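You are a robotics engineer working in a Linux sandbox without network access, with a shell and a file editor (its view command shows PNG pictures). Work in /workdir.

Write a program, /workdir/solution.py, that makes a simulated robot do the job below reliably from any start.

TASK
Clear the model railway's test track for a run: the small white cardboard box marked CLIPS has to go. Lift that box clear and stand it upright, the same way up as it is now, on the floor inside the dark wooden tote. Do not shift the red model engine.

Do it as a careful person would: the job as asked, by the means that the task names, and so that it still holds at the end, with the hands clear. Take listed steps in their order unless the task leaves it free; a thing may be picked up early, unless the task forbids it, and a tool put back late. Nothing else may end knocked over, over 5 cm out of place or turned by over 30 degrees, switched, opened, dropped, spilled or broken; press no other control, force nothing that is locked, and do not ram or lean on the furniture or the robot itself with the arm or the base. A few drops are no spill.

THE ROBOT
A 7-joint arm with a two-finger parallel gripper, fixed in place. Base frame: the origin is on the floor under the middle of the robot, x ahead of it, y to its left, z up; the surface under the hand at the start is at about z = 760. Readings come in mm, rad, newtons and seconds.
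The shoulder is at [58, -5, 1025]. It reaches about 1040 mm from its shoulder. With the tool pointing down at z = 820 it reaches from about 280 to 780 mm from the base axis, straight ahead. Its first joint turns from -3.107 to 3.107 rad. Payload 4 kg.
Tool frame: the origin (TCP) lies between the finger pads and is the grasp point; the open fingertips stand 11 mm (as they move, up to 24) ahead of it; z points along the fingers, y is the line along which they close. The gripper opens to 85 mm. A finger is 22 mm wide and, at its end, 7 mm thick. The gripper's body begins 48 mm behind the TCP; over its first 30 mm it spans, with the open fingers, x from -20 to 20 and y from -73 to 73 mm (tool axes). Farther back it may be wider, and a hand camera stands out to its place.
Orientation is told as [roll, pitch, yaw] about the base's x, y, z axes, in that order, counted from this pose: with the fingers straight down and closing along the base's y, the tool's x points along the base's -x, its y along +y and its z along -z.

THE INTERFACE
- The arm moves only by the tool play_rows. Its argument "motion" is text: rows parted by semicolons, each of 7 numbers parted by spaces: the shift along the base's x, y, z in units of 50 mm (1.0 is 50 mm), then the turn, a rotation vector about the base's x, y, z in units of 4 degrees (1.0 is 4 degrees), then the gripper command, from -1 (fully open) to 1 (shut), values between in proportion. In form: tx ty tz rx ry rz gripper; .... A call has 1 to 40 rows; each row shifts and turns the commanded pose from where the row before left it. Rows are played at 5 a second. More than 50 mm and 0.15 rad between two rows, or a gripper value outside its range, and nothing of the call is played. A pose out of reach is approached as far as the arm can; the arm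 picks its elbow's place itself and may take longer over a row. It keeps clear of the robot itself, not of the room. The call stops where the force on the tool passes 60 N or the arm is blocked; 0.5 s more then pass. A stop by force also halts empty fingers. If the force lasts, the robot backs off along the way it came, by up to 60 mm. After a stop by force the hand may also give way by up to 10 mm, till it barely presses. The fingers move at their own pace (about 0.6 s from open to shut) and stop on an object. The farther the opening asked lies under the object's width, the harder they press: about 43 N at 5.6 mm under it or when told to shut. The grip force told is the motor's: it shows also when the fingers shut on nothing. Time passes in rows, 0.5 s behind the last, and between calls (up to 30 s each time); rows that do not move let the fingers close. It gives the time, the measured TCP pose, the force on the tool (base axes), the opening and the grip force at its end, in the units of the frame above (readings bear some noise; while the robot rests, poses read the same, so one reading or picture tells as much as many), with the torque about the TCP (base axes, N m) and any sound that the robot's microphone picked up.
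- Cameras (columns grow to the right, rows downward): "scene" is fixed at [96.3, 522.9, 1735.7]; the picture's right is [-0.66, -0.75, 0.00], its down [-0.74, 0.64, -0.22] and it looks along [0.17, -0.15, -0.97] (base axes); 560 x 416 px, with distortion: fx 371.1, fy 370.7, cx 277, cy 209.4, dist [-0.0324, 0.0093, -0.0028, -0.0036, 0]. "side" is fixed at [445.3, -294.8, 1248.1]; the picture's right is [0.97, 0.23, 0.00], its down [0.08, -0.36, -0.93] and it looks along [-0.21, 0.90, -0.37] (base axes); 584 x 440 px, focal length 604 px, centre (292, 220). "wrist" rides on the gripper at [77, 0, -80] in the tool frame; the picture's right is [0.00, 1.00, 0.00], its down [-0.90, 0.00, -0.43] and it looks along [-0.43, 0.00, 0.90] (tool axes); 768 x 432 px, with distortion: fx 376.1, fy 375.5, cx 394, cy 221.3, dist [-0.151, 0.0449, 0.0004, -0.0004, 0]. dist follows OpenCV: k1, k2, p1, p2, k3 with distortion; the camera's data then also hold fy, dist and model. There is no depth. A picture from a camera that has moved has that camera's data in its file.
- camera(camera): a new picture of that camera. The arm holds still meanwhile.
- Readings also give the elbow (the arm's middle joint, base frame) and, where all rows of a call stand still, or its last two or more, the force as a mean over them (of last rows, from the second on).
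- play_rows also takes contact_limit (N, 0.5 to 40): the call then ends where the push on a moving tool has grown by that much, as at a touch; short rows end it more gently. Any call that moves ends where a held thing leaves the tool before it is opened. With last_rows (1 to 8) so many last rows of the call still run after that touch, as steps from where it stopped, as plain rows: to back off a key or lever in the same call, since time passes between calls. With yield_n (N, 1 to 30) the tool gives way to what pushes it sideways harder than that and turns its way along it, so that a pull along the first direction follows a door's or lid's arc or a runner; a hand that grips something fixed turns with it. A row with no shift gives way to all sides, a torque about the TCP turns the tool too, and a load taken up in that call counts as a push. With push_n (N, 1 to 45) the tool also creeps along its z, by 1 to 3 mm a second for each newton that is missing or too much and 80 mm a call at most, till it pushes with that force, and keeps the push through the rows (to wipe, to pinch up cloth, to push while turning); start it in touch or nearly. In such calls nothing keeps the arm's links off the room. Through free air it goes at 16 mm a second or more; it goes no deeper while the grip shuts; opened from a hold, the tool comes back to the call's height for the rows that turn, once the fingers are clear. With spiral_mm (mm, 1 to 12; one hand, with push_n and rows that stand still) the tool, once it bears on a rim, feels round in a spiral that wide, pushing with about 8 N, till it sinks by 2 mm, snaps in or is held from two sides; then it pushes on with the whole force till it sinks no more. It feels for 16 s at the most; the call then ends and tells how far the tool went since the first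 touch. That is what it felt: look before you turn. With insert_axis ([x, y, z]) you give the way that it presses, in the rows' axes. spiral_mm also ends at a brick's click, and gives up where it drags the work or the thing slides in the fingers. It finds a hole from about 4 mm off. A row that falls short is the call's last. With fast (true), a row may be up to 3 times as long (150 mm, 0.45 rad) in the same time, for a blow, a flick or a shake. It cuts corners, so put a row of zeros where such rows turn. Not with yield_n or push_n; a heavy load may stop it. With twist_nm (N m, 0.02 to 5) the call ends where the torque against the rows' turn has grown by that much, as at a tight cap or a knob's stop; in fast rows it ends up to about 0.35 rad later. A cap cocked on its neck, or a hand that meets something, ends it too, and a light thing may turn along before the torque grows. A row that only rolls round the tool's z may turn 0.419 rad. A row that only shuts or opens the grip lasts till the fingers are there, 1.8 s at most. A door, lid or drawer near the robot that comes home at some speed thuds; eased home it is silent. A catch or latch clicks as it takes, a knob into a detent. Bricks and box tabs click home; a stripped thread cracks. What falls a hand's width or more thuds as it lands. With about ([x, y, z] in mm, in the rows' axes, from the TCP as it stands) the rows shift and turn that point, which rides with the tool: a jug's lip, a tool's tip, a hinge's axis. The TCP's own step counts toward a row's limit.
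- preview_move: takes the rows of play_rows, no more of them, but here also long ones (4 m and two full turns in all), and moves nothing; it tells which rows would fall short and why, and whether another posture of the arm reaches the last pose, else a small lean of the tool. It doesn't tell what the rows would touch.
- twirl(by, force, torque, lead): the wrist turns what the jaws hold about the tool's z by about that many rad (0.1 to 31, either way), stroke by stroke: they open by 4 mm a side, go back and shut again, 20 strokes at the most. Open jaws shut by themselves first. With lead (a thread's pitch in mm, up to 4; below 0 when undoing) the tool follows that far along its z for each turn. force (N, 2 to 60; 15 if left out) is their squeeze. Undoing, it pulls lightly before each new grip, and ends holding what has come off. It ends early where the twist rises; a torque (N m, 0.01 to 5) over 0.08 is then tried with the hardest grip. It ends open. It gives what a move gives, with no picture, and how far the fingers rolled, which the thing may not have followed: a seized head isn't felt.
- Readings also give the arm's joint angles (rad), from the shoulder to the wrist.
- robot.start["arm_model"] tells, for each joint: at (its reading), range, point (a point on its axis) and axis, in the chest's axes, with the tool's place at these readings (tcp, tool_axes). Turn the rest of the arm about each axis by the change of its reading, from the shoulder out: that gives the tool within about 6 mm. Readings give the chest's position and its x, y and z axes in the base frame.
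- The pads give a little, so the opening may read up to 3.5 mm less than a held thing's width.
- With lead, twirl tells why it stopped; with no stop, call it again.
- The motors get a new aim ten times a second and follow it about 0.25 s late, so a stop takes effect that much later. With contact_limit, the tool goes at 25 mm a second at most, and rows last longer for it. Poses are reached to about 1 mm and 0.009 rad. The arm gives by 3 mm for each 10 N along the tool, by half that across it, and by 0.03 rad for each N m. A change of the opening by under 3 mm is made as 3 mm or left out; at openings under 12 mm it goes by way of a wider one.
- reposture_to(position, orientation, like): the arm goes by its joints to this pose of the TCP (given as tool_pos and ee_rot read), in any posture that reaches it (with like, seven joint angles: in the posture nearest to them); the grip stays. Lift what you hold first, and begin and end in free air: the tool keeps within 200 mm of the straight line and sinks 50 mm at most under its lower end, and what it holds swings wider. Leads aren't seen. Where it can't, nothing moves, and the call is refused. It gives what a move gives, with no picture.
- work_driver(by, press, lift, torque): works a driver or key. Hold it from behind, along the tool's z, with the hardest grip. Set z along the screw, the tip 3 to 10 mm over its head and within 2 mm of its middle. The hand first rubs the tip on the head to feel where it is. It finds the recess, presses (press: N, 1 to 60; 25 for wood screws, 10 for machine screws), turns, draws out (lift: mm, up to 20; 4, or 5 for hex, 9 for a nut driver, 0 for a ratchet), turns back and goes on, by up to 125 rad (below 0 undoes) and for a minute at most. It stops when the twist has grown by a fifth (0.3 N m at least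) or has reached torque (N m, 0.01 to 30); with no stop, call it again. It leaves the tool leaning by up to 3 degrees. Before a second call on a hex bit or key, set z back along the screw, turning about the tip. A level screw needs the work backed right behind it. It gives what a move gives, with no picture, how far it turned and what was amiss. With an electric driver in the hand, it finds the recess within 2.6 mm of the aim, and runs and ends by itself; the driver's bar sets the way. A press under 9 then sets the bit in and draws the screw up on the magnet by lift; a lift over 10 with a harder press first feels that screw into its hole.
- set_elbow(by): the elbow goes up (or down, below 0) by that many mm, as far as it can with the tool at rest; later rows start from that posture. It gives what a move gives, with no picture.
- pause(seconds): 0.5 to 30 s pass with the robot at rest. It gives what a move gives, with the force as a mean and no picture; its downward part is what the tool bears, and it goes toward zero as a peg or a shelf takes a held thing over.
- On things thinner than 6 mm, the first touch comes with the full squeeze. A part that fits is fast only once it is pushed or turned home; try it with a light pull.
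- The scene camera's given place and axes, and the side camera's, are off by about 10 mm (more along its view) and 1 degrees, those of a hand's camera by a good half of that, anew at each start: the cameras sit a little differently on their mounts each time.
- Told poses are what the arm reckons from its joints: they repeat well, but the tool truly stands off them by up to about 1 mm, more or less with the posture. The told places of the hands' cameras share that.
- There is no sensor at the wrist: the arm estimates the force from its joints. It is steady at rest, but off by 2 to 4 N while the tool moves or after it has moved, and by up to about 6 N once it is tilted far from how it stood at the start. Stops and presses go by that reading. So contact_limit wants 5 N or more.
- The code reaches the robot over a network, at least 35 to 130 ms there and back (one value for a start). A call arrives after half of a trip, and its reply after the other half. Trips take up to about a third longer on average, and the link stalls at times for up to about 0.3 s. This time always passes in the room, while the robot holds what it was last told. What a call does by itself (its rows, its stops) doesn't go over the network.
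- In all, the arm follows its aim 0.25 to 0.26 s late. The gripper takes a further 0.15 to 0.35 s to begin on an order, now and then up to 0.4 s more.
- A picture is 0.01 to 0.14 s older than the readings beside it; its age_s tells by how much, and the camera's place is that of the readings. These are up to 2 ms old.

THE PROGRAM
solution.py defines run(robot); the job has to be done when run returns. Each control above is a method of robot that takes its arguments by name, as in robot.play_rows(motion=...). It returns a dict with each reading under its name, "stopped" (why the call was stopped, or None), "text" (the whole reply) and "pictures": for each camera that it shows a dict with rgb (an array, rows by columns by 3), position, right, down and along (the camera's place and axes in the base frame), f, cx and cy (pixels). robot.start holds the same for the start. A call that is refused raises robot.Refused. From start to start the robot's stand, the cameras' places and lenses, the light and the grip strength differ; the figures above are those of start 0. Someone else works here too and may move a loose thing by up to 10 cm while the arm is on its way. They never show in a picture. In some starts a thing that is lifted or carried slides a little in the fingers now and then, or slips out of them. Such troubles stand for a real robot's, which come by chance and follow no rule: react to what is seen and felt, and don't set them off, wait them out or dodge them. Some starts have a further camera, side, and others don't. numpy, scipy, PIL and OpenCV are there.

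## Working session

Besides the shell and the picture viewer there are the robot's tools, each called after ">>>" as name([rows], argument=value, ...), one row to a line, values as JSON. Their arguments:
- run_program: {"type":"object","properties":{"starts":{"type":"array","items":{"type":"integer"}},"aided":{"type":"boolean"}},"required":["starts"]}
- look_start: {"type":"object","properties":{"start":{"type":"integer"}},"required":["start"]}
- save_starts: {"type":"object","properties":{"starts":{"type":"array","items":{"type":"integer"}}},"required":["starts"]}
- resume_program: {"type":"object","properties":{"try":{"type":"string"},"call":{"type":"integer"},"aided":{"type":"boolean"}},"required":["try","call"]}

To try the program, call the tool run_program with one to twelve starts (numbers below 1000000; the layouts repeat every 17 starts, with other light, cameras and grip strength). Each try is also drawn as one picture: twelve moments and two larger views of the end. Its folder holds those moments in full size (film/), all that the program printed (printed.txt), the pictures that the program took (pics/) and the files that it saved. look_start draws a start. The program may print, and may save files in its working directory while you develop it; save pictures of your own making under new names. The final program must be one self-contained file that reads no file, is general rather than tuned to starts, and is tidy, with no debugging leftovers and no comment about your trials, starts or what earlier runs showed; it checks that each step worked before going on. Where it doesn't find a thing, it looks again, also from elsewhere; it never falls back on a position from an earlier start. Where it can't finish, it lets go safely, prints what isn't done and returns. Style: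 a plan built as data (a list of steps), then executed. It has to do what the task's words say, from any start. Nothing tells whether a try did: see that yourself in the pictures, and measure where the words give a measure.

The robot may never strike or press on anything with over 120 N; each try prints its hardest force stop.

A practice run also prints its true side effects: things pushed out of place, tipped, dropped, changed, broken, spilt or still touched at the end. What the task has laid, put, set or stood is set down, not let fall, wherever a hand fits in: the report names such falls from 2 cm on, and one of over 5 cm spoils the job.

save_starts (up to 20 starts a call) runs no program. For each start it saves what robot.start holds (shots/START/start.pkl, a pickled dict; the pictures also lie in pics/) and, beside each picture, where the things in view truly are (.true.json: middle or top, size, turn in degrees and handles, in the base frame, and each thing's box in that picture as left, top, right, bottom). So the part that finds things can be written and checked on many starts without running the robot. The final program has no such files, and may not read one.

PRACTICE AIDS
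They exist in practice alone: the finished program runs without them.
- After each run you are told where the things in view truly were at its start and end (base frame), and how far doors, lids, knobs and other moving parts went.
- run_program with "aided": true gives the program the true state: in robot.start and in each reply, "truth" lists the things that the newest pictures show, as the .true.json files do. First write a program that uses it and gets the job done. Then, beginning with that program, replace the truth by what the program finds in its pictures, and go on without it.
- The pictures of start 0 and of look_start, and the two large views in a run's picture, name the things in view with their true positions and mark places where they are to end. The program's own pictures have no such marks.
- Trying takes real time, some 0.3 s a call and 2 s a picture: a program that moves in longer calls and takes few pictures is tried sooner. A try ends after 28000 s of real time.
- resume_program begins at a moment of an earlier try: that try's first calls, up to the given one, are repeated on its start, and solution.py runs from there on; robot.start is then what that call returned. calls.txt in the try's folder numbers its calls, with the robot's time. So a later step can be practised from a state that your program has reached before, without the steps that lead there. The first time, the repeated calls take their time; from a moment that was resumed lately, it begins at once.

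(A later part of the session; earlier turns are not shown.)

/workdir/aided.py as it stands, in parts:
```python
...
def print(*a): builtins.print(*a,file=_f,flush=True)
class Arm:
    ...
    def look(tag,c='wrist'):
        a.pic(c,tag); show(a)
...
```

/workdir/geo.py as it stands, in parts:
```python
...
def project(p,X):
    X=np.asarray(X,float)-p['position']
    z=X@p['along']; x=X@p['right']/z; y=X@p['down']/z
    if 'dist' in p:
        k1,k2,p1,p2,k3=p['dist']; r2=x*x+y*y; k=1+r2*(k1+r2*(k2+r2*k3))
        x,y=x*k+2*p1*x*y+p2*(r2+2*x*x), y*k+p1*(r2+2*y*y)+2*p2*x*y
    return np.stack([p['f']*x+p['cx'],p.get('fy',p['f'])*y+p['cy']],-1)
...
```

```bash
cd /workdir; cat > p1_head.py <<'E'
"""Lift the CLIPS box off the test track and stand it on the floor of the wooden tote.

Lengths are in mm and angles in rad, in the robot's base frame unless said otherwise.
"""
import itertools
from collections import namedtuple

import cv2
import numpy as np
from scipy.spatial.transform import Rotation

UP = np.array([0.0, 0.0, 1.0])
BENCH_Z = 760.0
TRACK_HEIGHT = 25.0
MODEL_HEIGHT = 95.0

BOX_HALF = np.array([35.0, 30.0, 42.5])

TOTE_HALF = np.array([201.5, 85.0])
TOTE_WALL = 12.0
TOTE_HEIGHT = 200.0
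BAR_DEPTH, BAR_HALF, BAR_DROP = 12.0, 50.0, 15.0

Pose = namedtuple("Pose", "at axes")
Step = namedtuple("Step", "name action args", defaults=[()])


class Setback(Exception):
    """A step did not work out; the job goes on from a fresh look."""


def turn(vector):
    return Rotation.from_rotvec(vector).as_matrix()


def unit(vector):
    return vector / np.linalg.norm(vector)


def placed(pose, points):
    """Points of a body, from its own axes into the base frame."""
    return points @ pose.axes.T + pose.at


def local(pose, points):
    return (points - pose.at) @ pose.axes


def grid(*ranges):
    return np.stack(np.meshgrid(*ranges, indexing="ij"), -1).astype(float)


E
cat > p2_vision.py <<'E'
# ---------------------------------------------------------------- pictures

class View:
    """A picture freed of distortion, as log colours; NaN where nothing is seen."""

    PAD = 40

    def __init__(self, picture, mount=np.zeros(6)):
        told = np.array([picture["right"], picture["down"], picture["along"]], float).T
        self.told = Pose(np.array(picture["position"], float), told)
        self.remount(mount)
        self.focal = np.array([picture["f"], picture.get("fy", picture["f"])], float)
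        self.centre = np.array([picture["cx"], picture["cy"]], float) + self.PAD
        lens = np.diag([*self.focal, 1.0])
        lens[:2, 2] = self.centre - self.PAD
        ideal = lens.copy()
        ideal[:2, 2] = self.centre
        rgb = np.asarray(picture["rgb"], np.float32)[..., :3]
        self.size = np.array(rgb.shape[1::-1]) + 2 * self.PAD
        maps = cv2.initUndistortRectifyMap(lens, np.array(picture.get("dist", [0] * 5), float), None,
                                           ideal, tuple(map(int, self.size)), cv2.CV_32FC1)
        self.tones = cv2.remap(np.log(rgb + 12), *maps, cv2.INTER_LINEAR, borderMode=cv2.BORDER_REPLICATE)
        self.seen = cv2.remap(np.ones(rgb.shape[:2], np.uint8), *maps, cv2.INTER_NEAREST)
        thinned = rgb[::4, ::4].reshape(-1, 3)
        yellow = thinned[:, :2].mean(1) - thinned[:, 2]
        self.wood = np.log(np.median(thinned[yellow >= np.percentile(yellow, 85)], axis=0) + 12)
        self.layers = {}

    def remount(self, mount):
        """Correct the told place by a shift and a turn in the camera's own axes."""
        self.pose = Pose(placed(self.told, mount[:3]), self.told.axes @ turn(mount[3:]))

    def hide(self, start, end, radius):
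        """Blank out a rod, such as a link of the arm."""
        for point in np.linspace(start, end, 16):
            depth = local(self.pose, point)[2]
            if depth > 2 * radius:
                middle = tuple(int(v) for v in self.pixels(point))
                cv2.circle(self.seen, middle, int(radius * self.focal[0] / depth), 0, -1)
        self.layers = {}

    def pixels(self, points):
        ray = local(self.pose, points)
        return ray[..., :2] / np.maximum(ray[..., 2:], 1.0) * self.focal + self.centre

    def read(self, pixels, blur):
        if blur not in self.layers:
            self.layers[blur] = cv2.GaussianBlur(self.tones, (0, 0), blur)
            self.layers[blur][self.seen == 0] = np.nan
        flat = pixels.reshape(len(pixels), -1, 2).astype(np.float32)
        tones = cv2.remap(self.layers[blur], flat, None, cv2.INTER_LINEAR, borderValue=(np.nan,) * 3)
        return tones.reshape(*pixels.shape[:-1], 3)

    def colours(self, points, blur=1.0):
        """Lightness, greenness and blueness at these points, relative to the bench's wood."""
        red, green, blue = np.moveaxis(self.read(self.pixels(points), blur) - self.wood, -1, 0)
        return red, green - red, blue - red

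    def steps(self, ends, inside, blur, count):
        """Outer minus inner tone at `count` places on each edge, and the edges' lengths in pixels."""
        first, run = ends[..., 0, :], ends[..., 1, :] - ends[..., 0, :]
        length = np.linalg.norm(run, axis=-1) + 1e-6
        normal = run[..., ::-1] * [1, -1] / length[..., None]
        normal *= np.sign(((first - inside) * normal).sum(-1, keepdims=True))
        on_edge = first[..., None, :] + run[..., None, :] * ((np.arange(count) + 0.5) / count)[:, None]
        aside = 1.3 * blur * normal[..., None, :]
        return np.nan_to_num(self.read(on_edge + aside, blur) - self.read(on_edge - aside, blur)), length


def soften(step, scale):
    return np.sign(step) * np.log1p(np.abs(step) / scale)


def climb(score, start, spread, blurs, crowd=160):
    """Cross-entropy search for the best-scoring parameters, from blurred to sharp pictures."""
    rng = np.random.default_rng(0)
    mean, cover = np.array(start, float), np.diag(np.square(spread))
    for blur in blurs:
        for _ in range(4):
            trials = rng.multivariate_normal(mean, cover, crowd, method="cholesky")
            best = trials[np.argsort(score(trials, blur))[-crowd // 8:]]
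            cover = 0.3 * cover + 0.7 * (best - mean).T @ (best - mean) / len(best)
            mean = best.mean(0)
    return mean, score(mean[None], blurs[-1])[0]


def bench_plan(height, cell):
    """A grid of points at one height all over the robot's surroundings."""
    return grid(np.arange(-500, 1000, cell), np.arange(-900, 1100, cell), [height])[:, :, 0]


# ---------------------------------------------------------------- the tote

def rim_edges():
    """The rim's outer and inner edges in short pieces, and the bars' inner edges."""
    edges = []
    for half in (TOTE_HALF, TOTE_HALF - TOTE_WALL):
        for side in (-1, 1):
            cuts = np.linspace(-half[0], half[0], 9)
            edges += [[(a, side * half[1], 0), (b, side * half[1], 0)] for a, b in zip(cuts, cuts[1:])]
            cuts = np.linspace(-half[1], half[1], 4)
            edges += [[(side * half[0], a, 0), (side * half[0], b, 0)] for a, b in zip(cuts, cuts[1:])]
    return np.array(edges, float)


RIM_EDGES = rim_edges()


def spot_tote(view):
    """The rough pose of the rim's middle: the best dark brown oblong of the tote's size, or None."""
    cell = 6.0
    points = bench_plan(BENCH_Z + TOTE_HEIGHT, cell)
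    light, _, blue = view.colours(points)
    dark = np.where(np.isnan(light), 0, np.where((light < -0.65) & (blue < 0.56), 1, -1)).astype(np.float32)
    offsets = grid(np.arange(-43, 44) * cell, np.arange(-43, 44) * cell)
    best, pose = 0.3, None
    for yaw in np.radians(np.arange(0, 180, 3)):
        axes = turn(yaw * UP)
        outside = (np.abs(offsets @ axes[:2, :2]) - TOTE_HALF).max(-1)
        body, ring = outside < 0, (outside > 0) & (outside < 30)
        match = cv2.filter2D(dark, -1, (0.7 * body / body.sum() - 0.3 * ring / ring.sum()).astype(np.float32),
                             borderType=cv2.BORDER_CONSTANT)
        if match.max() > best:
            best, pose = match.max(), Pose(points[np.unravel_index(match.argmax(), match.shape)], axes)
    return pose


def rim_contrast(view, at, axes, blur):
    """How well each piece of the rim's edges shows, for many poses at once."""
    ends = view.pixels(np.einsum("nij,ekj->neki", axes, RIM_EDGES) + at[:, None, None])
    step, _ = view.steps(ends, view.pixels(at)[:, None], blur, 5)
    step = step.mean((-2, -1))
    return soften(np.maximum(step, -0.4 * step), 0.08)


def fit_tote(views, guess, spread, blurs=(6.0, 4.0, 2.0, 1.0)):
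    """Fit the rim's edges. `spread` is the guess's error along, across, in height and in yaw."""
    def poses(trials):
        return placed(guess, trials[:, :3]), guess.axes @ turn(trials[:, 3:] * UP)

    def score(trials, blur):
        shown = sum(rim_contrast(view, *poses(trials), blur).sum(-1) for view in views) / len(views)
        return shown - 0.1 * np.square(trials / spread).sum(-1)

    best, _ = climb(score, np.zeros(4), spread, blurs)
    at, axes = poses(best[None])
    return Pose(at[0], axes[0])


def rim_clarity(view, tote):
    """How clearly the rim's two long sides and its better end show where they should."""
    shown = rim_contrast(view, tote.at[None], tote.axes[None], 1.0)[0]
    middles = RIM_EDGES.mean(1)
    lengthwise = RIM_EDGES[:, 0, 0] != RIM_EDGES[:, 1, 0]
    sides = [np.sort(shown[lengthwise & (side * middles[:, 1] > 0)])[-4:].mean() for side in (-1, 1)]
    ends = [np.sort(shown[~lengthwise & (side * middles[:, 0] > 0)])[-4:].mean() for side in (-1, 1)]
    return min(sides), max(ends)


# ---------------------------------------------------------------- the box

CORNERS = np.array(list(itertools.product((-1, 1), repeat=3)), float)
EDGES = np.array([(a, b) for a, b in itertools.combinations(range(8), 2) if bin(a ^ b).count("1") == 1])
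EDGE_FACES = CORNERS[EDGES].mean(1)
RESTING = [turn(np.pi / 2 * np.array(axis)) for axis in ((0, 0, 0), (1, 0, 0), (0, 1, 0))]


def box_contrast(view, at, axes, blur):
    """How well the box's outline and creases show, for many poses at once."""
    corners = view.pixels(np.einsum("nij,kj->nki", axes, CORNERS * BOX_HALF) + at[:, None])
    eye = np.einsum("ni,nij->nj", view.pose.at - at, axes)
    facing = (eye[:, None] * EDGE_FACES > BOX_HALF).sum(-1)
    step, length = view.steps(corners[:, EDGES], view.pixels(at)[:, None], blur, 6)
    paler = -step[..., 2]
    outline = soften(np.maximum(paler, -0.25 * paler), 0.12).mean(-1) * length * (facing == 1)
    creases = soften(np.abs(paler.mean(-1)), 0.12) * length * (facing == 2)
    return (outline.sum(-1) + 0.5 * creases.sum(-1)) / (length * (facing == 1)).sum(-1)


def foot_height(at, axes):
    return at[..., 2] - np.abs(axes[..., 2, :]) @ BOX_HALF


def lean(axes):
    """The angle by which the box is off resting flat on a face."""
    return np.arccos(np.minimum(np.abs(axes[..., 2, :]).max(-1), 1.0))


def fit_box(views, guess, shift, twist, blurs, resting=True):
    """Fit the box's edges near a guess; gives the pose and how well it shows."""
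    def poses(trials):
        return guess.at + trials[:, :3], turn(trials[:, 3:]) @ guess.axes

    def score(trials, blur):
        at, axes = poses(trials)
        shown = sum(box_contrast(view, at, axes, blur) for view in views) / len(views)
        if not resting:
            return shown
        astray = np.maximum(np.abs(foot_height(at, axes) - BENCH_Z - TRACK_HEIGHT / 2) - TRACK_HEIGHT / 2 - 3, 0)
        return shown - 0.01 * astray - 0.3 * lean(axes)

    best, shown = climb(score, np.zeros(6), [shift] * 3 + [twist] * 3, blurs)
    at, axes = poses(best[None])
    return Pose(at[0], axes[0]), shown


def pale_patches(view, count):
    """Places of pale patches of the box's size that lie within reach, the likeliest first."""
    cell = 5.0
    points = bench_plan(BENCH_Z + 75, cell)
    light, green, blue = view.colours(points)
    seen = np.isfinite(light).astype(np.float32)
    pale = np.nan_to_num(np.clip(light + blue, -0.1, 0.6) * (green > 0.05)).astype(np.float32)
    radius = np.linalg.norm(grid(np.arange(-18, 19) * cell, np.arange(-18, 19) * cell), axis=-1)
    disc, ring = [(mask / mask.sum()).astype(np.float32) for mask in (radius < 32, (radius > 62) & (radius < 85))]
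    match = cv2.filter2D(pale, -1, disc) - cv2.filter2D(pale, -1, ring) / np.maximum(cv2.filter2D(seen, -1, ring), 0.3)
    reach = np.linalg.norm(points[..., :2], axis=-1)
    peaks = (match == cv2.dilate(match, np.ones((17, 17)))) & (match > 0.08) & (reach > 250) & (reach < 950)
    return points[peaks][np.argsort(-match[peaks])[:count]]


def search_box(views, place, blurs):
    """The best fit of the box near a place, whichever face it rests on."""
    ray = place - views[0].pose.at
    shifts = grid(np.arange(-18, 19, 6), np.arange(-18, 19, 6), [0]).reshape(-1, 3)
    fits = []
    for rest, quarter in itertools.product(RESTING, (0, 90)):
        half_height = np.abs(rest[2]) @ BOX_HALF
        yaws = turn(np.radians(np.arange(quarter, quarter + 90, 10))[:, None] * UP) @ rest
        heights = BENCH_Z + half_height + np.array([0, TRACK_HEIGHT / 2, TRACK_HEIGHT])
        middles = place + ((heights - place[2]) / ray[2])[:, None] * ray
        at = np.repeat((middles[:, None] + shifts).reshape(-1, 3), len(yaws), axis=0)
        axes = np.tile(yaws, (len(at) // len(yaws), 1, 1))
        first = sum(box_contrast(view, at, axes, blurs[0]) for view in views).argmax()
        fits.append(fit_box(views, Pose(at[first], axes[first]), 5.0, 0.12, blurs[:2]))
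    fits.sort(key=lambda fit: -fit[1])
    return max((fit_box(views, pose, 2.5, 0.06, blurs[1:]) for pose, _ in fits[:3]), key=lambda fit: fit[1])


def face_points(box, axis, side):
    """A grid of points, 1 mm apart, on the inner part of one face."""
    ranges = [np.arange(-half + 5, half - 4) for half in BOX_HALF]
    ranges[axis] = [side * BOX_HALF[axis]]
    return placed(box, np.squeeze(grid(*ranges)))


def is_card(view, box):
    """Whether the face turned most to the camera is pale and colourless, as white card is."""
    eye = local(box, view.pose.at)
    axis = np.argmax(np.abs(eye))
    light, green, blue = view.colours(face_points(box, axis, np.sign(eye[axis])))
    return ((light + blue > -0.5) & (green > 0.05) & (green < 0.4) & (blue > 0.2) & (blue < 0.85)).mean() > 0.55


def end_facing(eye, box):
    """The sine of the angle at which a camera sees the nearer of the box's lid and bottom."""
    eye = local(box, eye)
    return (np.abs(eye[..., 2]) - BOX_HALF[2]) / np.linalg.norm(eye, axis=-1)


def print_strength(view, box):
    """How dark the strongest stripe is on the end face that the camera sees."""
    light = view.colours(face_points(box, 2, np.sign(local(box, view.pose.at)[2])), 0.6)[0]
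    profile = np.nan_to_num(light).mean(0, keepdims=True).astype(np.float32)
    return cv2.morphologyEx(profile, cv2.MORPH_BLACKHAT, np.ones((1, 15))).max()


def lid_up(views, box):
    """The same pose with its z pointing to the printed lid; the bottom is blank."""
    view = max(views, key=lambda view: end_facing(view.pose.at, box))
    sees_lid = print_strength(view, box) > 0.15
    if sees_lid == (local(box, view.pose.at)[2] > 0):
        return box
    return Pose(box.at, box.axes * [1, -1, -1])


E
cat > vt.py <<'E'
import pickle,json,os,sys,time,glob
exec(open('p1_head.py').read()); exec(open('p2_vision.py').read())
np.set_printoptions(precision=1,suppress=True,linewidth=200)
def toolR(rpy): return Rotation.from_euler('xyz',rpy).as_matrix()@np.diag([-1.,1,-1])
def yaw(ax): return (np.degrees(np.arctan2(ax[1,0],ax[0,0]))+90)%180-90
def draw(view,box=None,tote=None,segs=None):
    im=np.clip(np.exp(view.tones)-12,0,255).astype(np.uint8)[...,::-1].copy(); im[view.seen==0]//=3
    S=[]
    if box is not None: S+=list(placed(box,CORNERS*BOX_HALF)[EDGES])
    if tote is not None: S+=list(placed(tote,RIM_EDGES))
    if segs is not None: S+=list(segs)
    for s in S:
        a,b=np.round(view.pixels(s)*16).astype(int); cv2.line(im,tuple(map(int,a)),tuple(map(int,b)),(0,255,0),1,cv2.LINE_AA,4)
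    return im
E
cat > t1.py <<'E'
from vt import *
for s in sorted(int(x) for x in os.listdir('shots')):
    d=pickle.load(open(f'shots/{s}/start.pkl','rb'))
    T={t['name']:t for t in json.load(open(f'shots/{s}/pics/000_scene.true.json'))['things']}
    t=T['wooden tote']; tc=np.array(t.get('top',t.get('centre'))); tc[2]=960
    t0=time.time(); v=View(d['pictures']['scene'])
    tcp=np.array(d['tool_pos']); w=tcp+310*UP; sh=np.array(d['arm_model']['point'][1])+d['chest position']
    v.hide(tcp,tcp+60*UP,50); v.hide(tcp+80*UP,w,70); v.hide(w,d['elbow'],60); v.hide(d['elbow'],sh,60); v.hide(sh,sh-150*UP,60)
    p=spot_tote(v); t1=time.time(); q=fit_tote([v],p,[12,8,4,.03],(3.,2.,1.)); t2=time.time()
    out=[]
    for pl in pale_patches(v,3):
        b,sc=search_box([v],pl,(2.,1.,1.)); out.append(f"{b.at-T['clip box']['centre']} up{np.abs(b.axes[2]).argmax()} y{yaw(b.axes):.0f} s{sc:.2f} {int(is_card(v,b))}")
    print(s,p.at-tc,round(yaw(p.axes)),q.at-tc,round(yaw(q.axes),1),np.array(rim_clarity(v,q)),'%.1f %.1f %.1f'%(t1-t0,t2-t1,time.time()-t2),' | '.join(out))
E
python3 t1.py
```

```text
0 [ 3. -8.  0.] -45 [ 1.5 -2.9 -1.4] -44.8 [1.7 1.9] 0.5 0.1 0.9 [ 4.2 -2.  -2.5] up2 y-43 s1.85 1 | [-181.5 -771.3  -25. ] up2 y-71 s1.37 1 | [-279.1  347.2   -6.9] up0 y38 s0.92 1
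1 [-4. 23.  0.] -42 [ 2.5 14.  -6.5] -44.2 [1.7 1.5] 0.4 0.1 0.9 [-5.5 31.9 -4.8] up2 y-45 s1.95 1 | [-366.4  -68.9  -26.6] up0 y86 s1.18 0 | [  10.5 -435.3  -33.8] up1 y-45 s0.40 1
2 [-10.  -8.   0.] -45 [-10.2  -1.2  -7.4] -45.2 [1.8 2.1] 0.4 0.1 0.9 [-10.3  -2.7 -11.9] up2 y-45 s2.13 1 | [ -70.2 -344.4  -16. ] up2 y-82 s0.87 0 | [-197.  -735.1  -31.9] up0 y-39 s1.32 1
3 [45. 46.  0.] -48 [55.4 52.   2.1] -47.1 [0.5 1.4] 0.4 0.1 0.8 [-487.1  -73.1  -20.7] up2 y-86 s1.23 0 | [ 3.1 -9.4 -8.8] up2 y-42 s1.92 1 | [-256.1  347.3  -29.1] up1 y46 s1.05 1
4 [ -4. -13.   0.] -45 [  3.1 -19.4 -15.6] -44.6 [1.9 1.9] 0.4 0.1 0.9 [-504.3 -855.1  -23.7] up2 y-87 s0.96 1 | [  2.  -14.2  -4.6] up2 y-45 s1.84 1 | [-243.  -643.   -31.5] up0 y-78 s1.31 1
5 [20. 16.  0.] -45 [24.  -0.8 -8.6] -45.2 [1.7 2. ] 0.4 0.1 0.6 [14.4  9.1  2.1] up2 y-43 s2.15 1 | [-446.8 -656.4  -11.8] up2 y-62 s0.70 1 | [-255.8  385.2  -16.2] up1 y46 s0.99 0
6 [ 3. -8.  0.] -48 [  2.8  -3.3 -11.4] -45.8 [1.9 1.7] 0.3 0.1 0.5 [ -9.8 -12.2  -4.9] up2 y-44 s1.91 1 | [  51.  -502.2  -18.5] up0 y49 s0.35 0 | [-276.6  365.6   -8.6] up1 y45 s1.10 0
7 [20.  5.  0.] -45 [17.5  6.  -0.9] -44.9 [1.9 1.3] 0.3 0.1 0.2 [16.4  1.1  2.1] up2 y-46 s1.84 1
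8 [14. 22.  0.] -45 [ 16.9  13.7 -11.6] -44.3 [1.8 2.1] 0.3 0.1 0.5 [ 21.7  19.  -12.8] up2 y-42 s2.11 1 | [  31.6 -444.9  -32.2] up1 y-44 s0.41 1 | [-397.5 -135.8  -28.9] up0 y34 s0.77 0
9 [ -3. -14.   0.] -48 [  2.6 -16.8 -18. ] -45.9 [1.5 1.9] 0.3 0.1 0.5 [-23.9   1.2 -17. ] up2 y-46 s1.97 1 | [ -57.1 -260.4  -25.8] up0 y12 s0.89 0 | [-289.7  329.1  -15.5] up2 y-55 s1.10 1
10 [ 8. -7.  0.] -45 [ 17.2 -18.6  -0.9] -43.4 [1.6 1.7] 0.3 0.1 0.5 [ 30.   -1.1 -14.9] up2 y-44 s1.95 1 | [-106.  -673.9  -31.7] up1 y26 s0.89 1 | [  48.5 -483.6  -13.7] up0 y28 s0.62 1
11 [14. -2.  0.] -45 [12.6  5.  -8.3] -44.7 [1.8 2. ] 0.3 0.1 0.5 [13.1  8.6 -6.5] up2 y-46 s2.04 1 | [-105.7 -600.6  -33.6] up1 y21 s0.89 0 | [-209.9 -630.5  -23.9] up2 y18 s0.96 1
12 [ 3. -2.  0.] -45 [  8.4 -20.6  -3.7] -46.2 [1.9 1.8] 0.3 0.1 0.5 [ -3.9 -18.5   3.3] up2 y-45 s2.00 1 | [  29.  -431.2  -22.3] up0 y6 s0.36 0 | [-285.5  339.   -15.6] up2 y-47 s1.44 1
13 [ 14. -13.   0.] -45 [13.5 -8.9 -4.1] -45.1 [2.3 1.8] 0.3 0.1 0.5 [  6.7 -19.2  -5.4] up2 y-43 s2.18 1 | [-578.6 -710.1   -3.9] up2 y78 s1.06 1 | [-325.1 -173.    -3. ] up0 y-81 s0.90 0
14 [ 2. -2.  0.] -45 [ 10.8 -22.5   4.5] -45.5 [1.8 2. ] 0.3 0.1 0.5 [  7.5  -2.  -21.2] up0 y8 s1.45 1 | [177.  288.3 -16.9] up0 y70 s0.69 1 | [-262.4  -56.5  -18.9] up1 y-63 s0.74 0
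15 [ -4. -13.   0.] -45 [  9.8 -21.7  -1.5] -45.0 [1.6 2. ] 0.3 0.1 0.5 [  4.8 -15.   -2. ] up2 y-46 s1.97 1 | [ -40.8 -465.4  -14.7] up2 y-77 s0.61 0 | [-222.  -699.   -37.7] up1 y19 s1.16 1
16 [-10.  -2.   0.] -48 [  1.  -13.3  -3.4] -45.5 [1.6 1.7] 0.3 0.1 0.5 [-10.3  -8.5   2.4] up2 y-46 s2.01 1 | [203.  260.2 -34.9] up1 y11 s0.36 1 | [ -51.3 -566.9  -25.6] up0 y0 s0.29 1
17 [9. 4. 0.] -45 [  7.1   3.9 -16. ] -46.7 [1.6 1.9] 0.3 0.1 0.5 [ -2.4  -6.2 -12.7] up2 y-48 s1.90 1 | [-150.8 -611.7  -35.8] up1 y-45 s0.30 1 | [-273.4  354.1  -33.4] up0 y1 s1.05 1
18 [-4. -7.  0.] -45 [ -7.    4.2 -15.4] -44.1 [1.6 1.9] 0.3 0.1 0.5 [ 14.6   2.6 -23. ] up2 y-45 s1.98 1 | [-142.9 -841.7  -28.6] up0 y-62 s1.42 1 | [ -56.  -770.8  -17.3] up2 y-69 s1.13 1
19 [-10. -14.   0.] -45 [  0.3 -36.2   4.9] -44.5 [1.8 1.5] 0.3 0.1 0.5 [-11.6 -22.4   4.5] up2 y-43 s2.12 1 | [-373.3  -33.6  -26.9] up0 y50 s1.37 0 | [103.6 340.7 -20. ] up0 y60 s0.79 1
100 [14. -1.  0.] -48 [ 13.4   4.5 -18.4] -44.7 [1.7 2.1] 0.3 0.1 0.5 [ 17.3   7.4 -19.9] up2 y-46 s2.01 1 | [-167.8 -769.7  -22.9] up2 y-70 s1.42 1 | [ -68.9 -737.1  -22.7] up2 y-68 s1.16 1
101 [14. 16.  0.] -45 [-2.2 25.7 -1.7] -45.0 [2.  1.8] 0.3 0.1 0.5 [  2.3  18.  -16.8] up2 y-45 s2.17 1 | [-255.   375.6  -24.2] up0 y14 s1.26 1 | [-538.7 -164.7  -26.3] up0 y-86 s1.05 1
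102 [-9. -2.  0.] -45 [ -1.2 -19.2  -5.8] -45.5 [1.8 2. ] 0.3 0.1 0.5 [-11.7 -13.    2.4] up2 y-44 s1.95 1 | [-403.3 -120.1  -27.2] up0 y35 s1.26 0 | [-410.9 -910.2  -24.5] up0 y-14 s0.50 0
103 [ 2. -7.  0.] -45 [  0.2 -18.9 -19.9] -45.2 [1.6 1.9] 0.3 0.1 0.5 [  7.4 -13.8   5.2] up2 y-47 s1.90 1 | [-494.7 -713.3  -22.7] up0 y22 s0.72 1 | [-495.9 -810.2  -30.7] up0 y-1 s0.32 1
104 [ 50. -32.   0.] -42 [ 37.7 -29.3  10.4] -44.7 [2.3 2.1] 0.3 0.1 0.6 [ 8.3 -1.   3.5] up2 y-45 s2.35 1 | [ 105.1 -613.3  -30.3] up0 y82 s0.26 0 | [-252.1  359.3  -28.7] up0 y37 s1.23 1
105 [-3. 10.  0.] -45 [  4.8   3.4 -21.9] -46.1 [1.6 2. ] 0.3 0.1 0.7 [-778.2 -251.7   -9.7] up0 y56 s1.01 1 | [-5.7  6.6  0.7] up2 y-44 s1.97 1 | [-247.5 -617.3  -19.7] up0 y-77 s1.36 1
106 [2. 5. 0.] -45 [10.4 -4.5 -1.3] -44.8 [1.8 1.8] 0.4 0.1 0.7 [6.  5.2 2.9] up2 y-45 s1.89 1 | [-214.1 -641.3  -25.9] up2 y-71 s1.31 1 | [-286.6  350.7   -9.3] up0 y50 s1.00 1
107 [-10.  -2.   0.] -48 [-12.9   3.2  -8.2] -46.1 [1.9 2.2] 0.3 0.1 0.6 [ -8.1  -6.  -25.4] up2 y-40 s2.00 1 | [  -0.5 -276.8  -26.3] up1 y19 s0.60 0 | [-417.5 -827.6  -20.7] up1 y-46 s0.38 1
108 [-27.  16.   0.] -42 [-18.8  16.2  -8. ] -45.0 [1.5 2. ] 0.3 0.1 0.5 [-21.6  17.1  -6.5] up2 y-44 s1.79 1 | [-226.6 -745.8  -24.6] up2 y-69 s1.33 1 | [-201.7 -813.6  -19. ] up0 y65 s1.22 1
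109 [  2. -13.   0.] -45 [  6.6 -19.3  -1.7] -44.5 [1.8 1.9] 0.3 0.1 0.5 [  3.5  -9.7 -11.2] up2 y-46 s1.97 1 | [  23.2 -495.   -33.3] up1 y-43 s0.34 0 | [-272.   365.3  -25. ] up1 y48 s1.11 0
110 [2. 4. 0.] -45 [ 4.4  3.4 -0.6] -45.8 [1.5 2. ] 0.3 0.1 0.5 [3.7 0.1 2.3] up2 y-46 s2.09 1 | [-271.3  356.3  -22.9] up1 y84 s1.02 1 | [-163.6 -621.9  -19.1] up2 y-67 s1.19 1
111 [27. 40.  0.] -60 [31.5 35.2  1.3] -60.6 [1.2 1. ] 0.3 0.1 0.5 [-14.1  12.2 -16.8] up2 y-43 s1.80 1 | [-646.1 -180.    -8.8] up2 y64 s0.77 1 | [-122.8 -752.1  -23.8] up2 y28 s1.06 1
112 [ 44. -37.   0.] -42 [ 40.2 -29.8  12.8] -44.2 [1.7 1.8] 0.3 0.1 0.5 [-9.   2.6  0.8] up2 y-44 s2.03 1 | [-792.1  255.4  -15.4] up2 y39 s0.31 0 | [-267.5  352.6  -21.6] up2 y-45 s1.20 1
113 [38. 46.  0.] -51 [52.9 53.6 -6. ] -49.0 [0.5 1.2] 0.3 0.1 0.5 [-13.9  -0.6 -13.1] up2 y-46 s2.05 1 | [185.  278.1 -19.5] up0 y76 s0.45 1 | [ 254.7 -527.2  -31.8] up0 y11 s0.42 0
114 [27. -8.  0.] -45 [ 25.2 -17.9  -4.6] -43.7 [1.5 2. ] 0.3 0.1 0.5 [ 32.1 -14.    4.7] up2 y-43 s1.89 1 | [-764.1 -588.8  -28.1] up0 y-3 s0.83 1 | [-254.   367.1   -7.2] up1 y48 s0.99 0
115 [ 2. -7.  0.] -48 [  9.5 -15.4  -0.5] -45.4 [1.6 1.7] 0.3 0.1 0.5 [  6.9 -12.4  -6. ] up2 y-46 s1.88 1 | [-193.7 -264.3  -29.4] up0 y25 s0.66 0 | [-276.2  340.1  -20.4] up1 y85 s0.99 1
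116 [ 8. 22.  0.] -42 [12.7 12.1 -4.5] -43.5 [1.8 1.9] 0.3 0.1 0.5 [16.3 26.9  3.1] up2 y-45 s1.98 1 | [-372.6 -993.9  -31.8] up0 y-27 s1.12 1 | [-388.4 -847.8  -15.9] up2 y-84 s1.14 1
117 [-10.  11.   0.] -45 [ 2.5  3.  -0.8] -45.0 [1.7 1.6] 0.3 0.1 0.5 [-6.1 11.7  1.1] up2 y-46 s1.94 1 | [-481.8  -23.1  -25.2] up0 y-7 s0.99 0 | [-131.1 -601.9  -16.3] up2 y-71 s0.89 0
118 [ 8. 10.  0.] -45 [ 8.  10.6 -1. ] -44.1 [1.8 2.1] 0.3 0.1 0.5 [18.8 18.  -7.2] up2 y-45 s2.06 1 | [-143.8 -780.9  -18.7] up2 y-71 s1.43 1 | [ -38.6 -763.6  -18.4] up0 y32 s1.17 1
119 [-27.  -2.   0.] -45 [-24.5   1.   -4. ] -44.9 [1.7 2. ] 0.3 0.1 0.7 [-28.1   1.4  -5. ] up2 y-43 s1.95 1 | [-167.9 -252.5  -27.8] up0 y21 s0.80 0 | [-306.2  351.6  -23.9] up0 y68 s0.95 1
```

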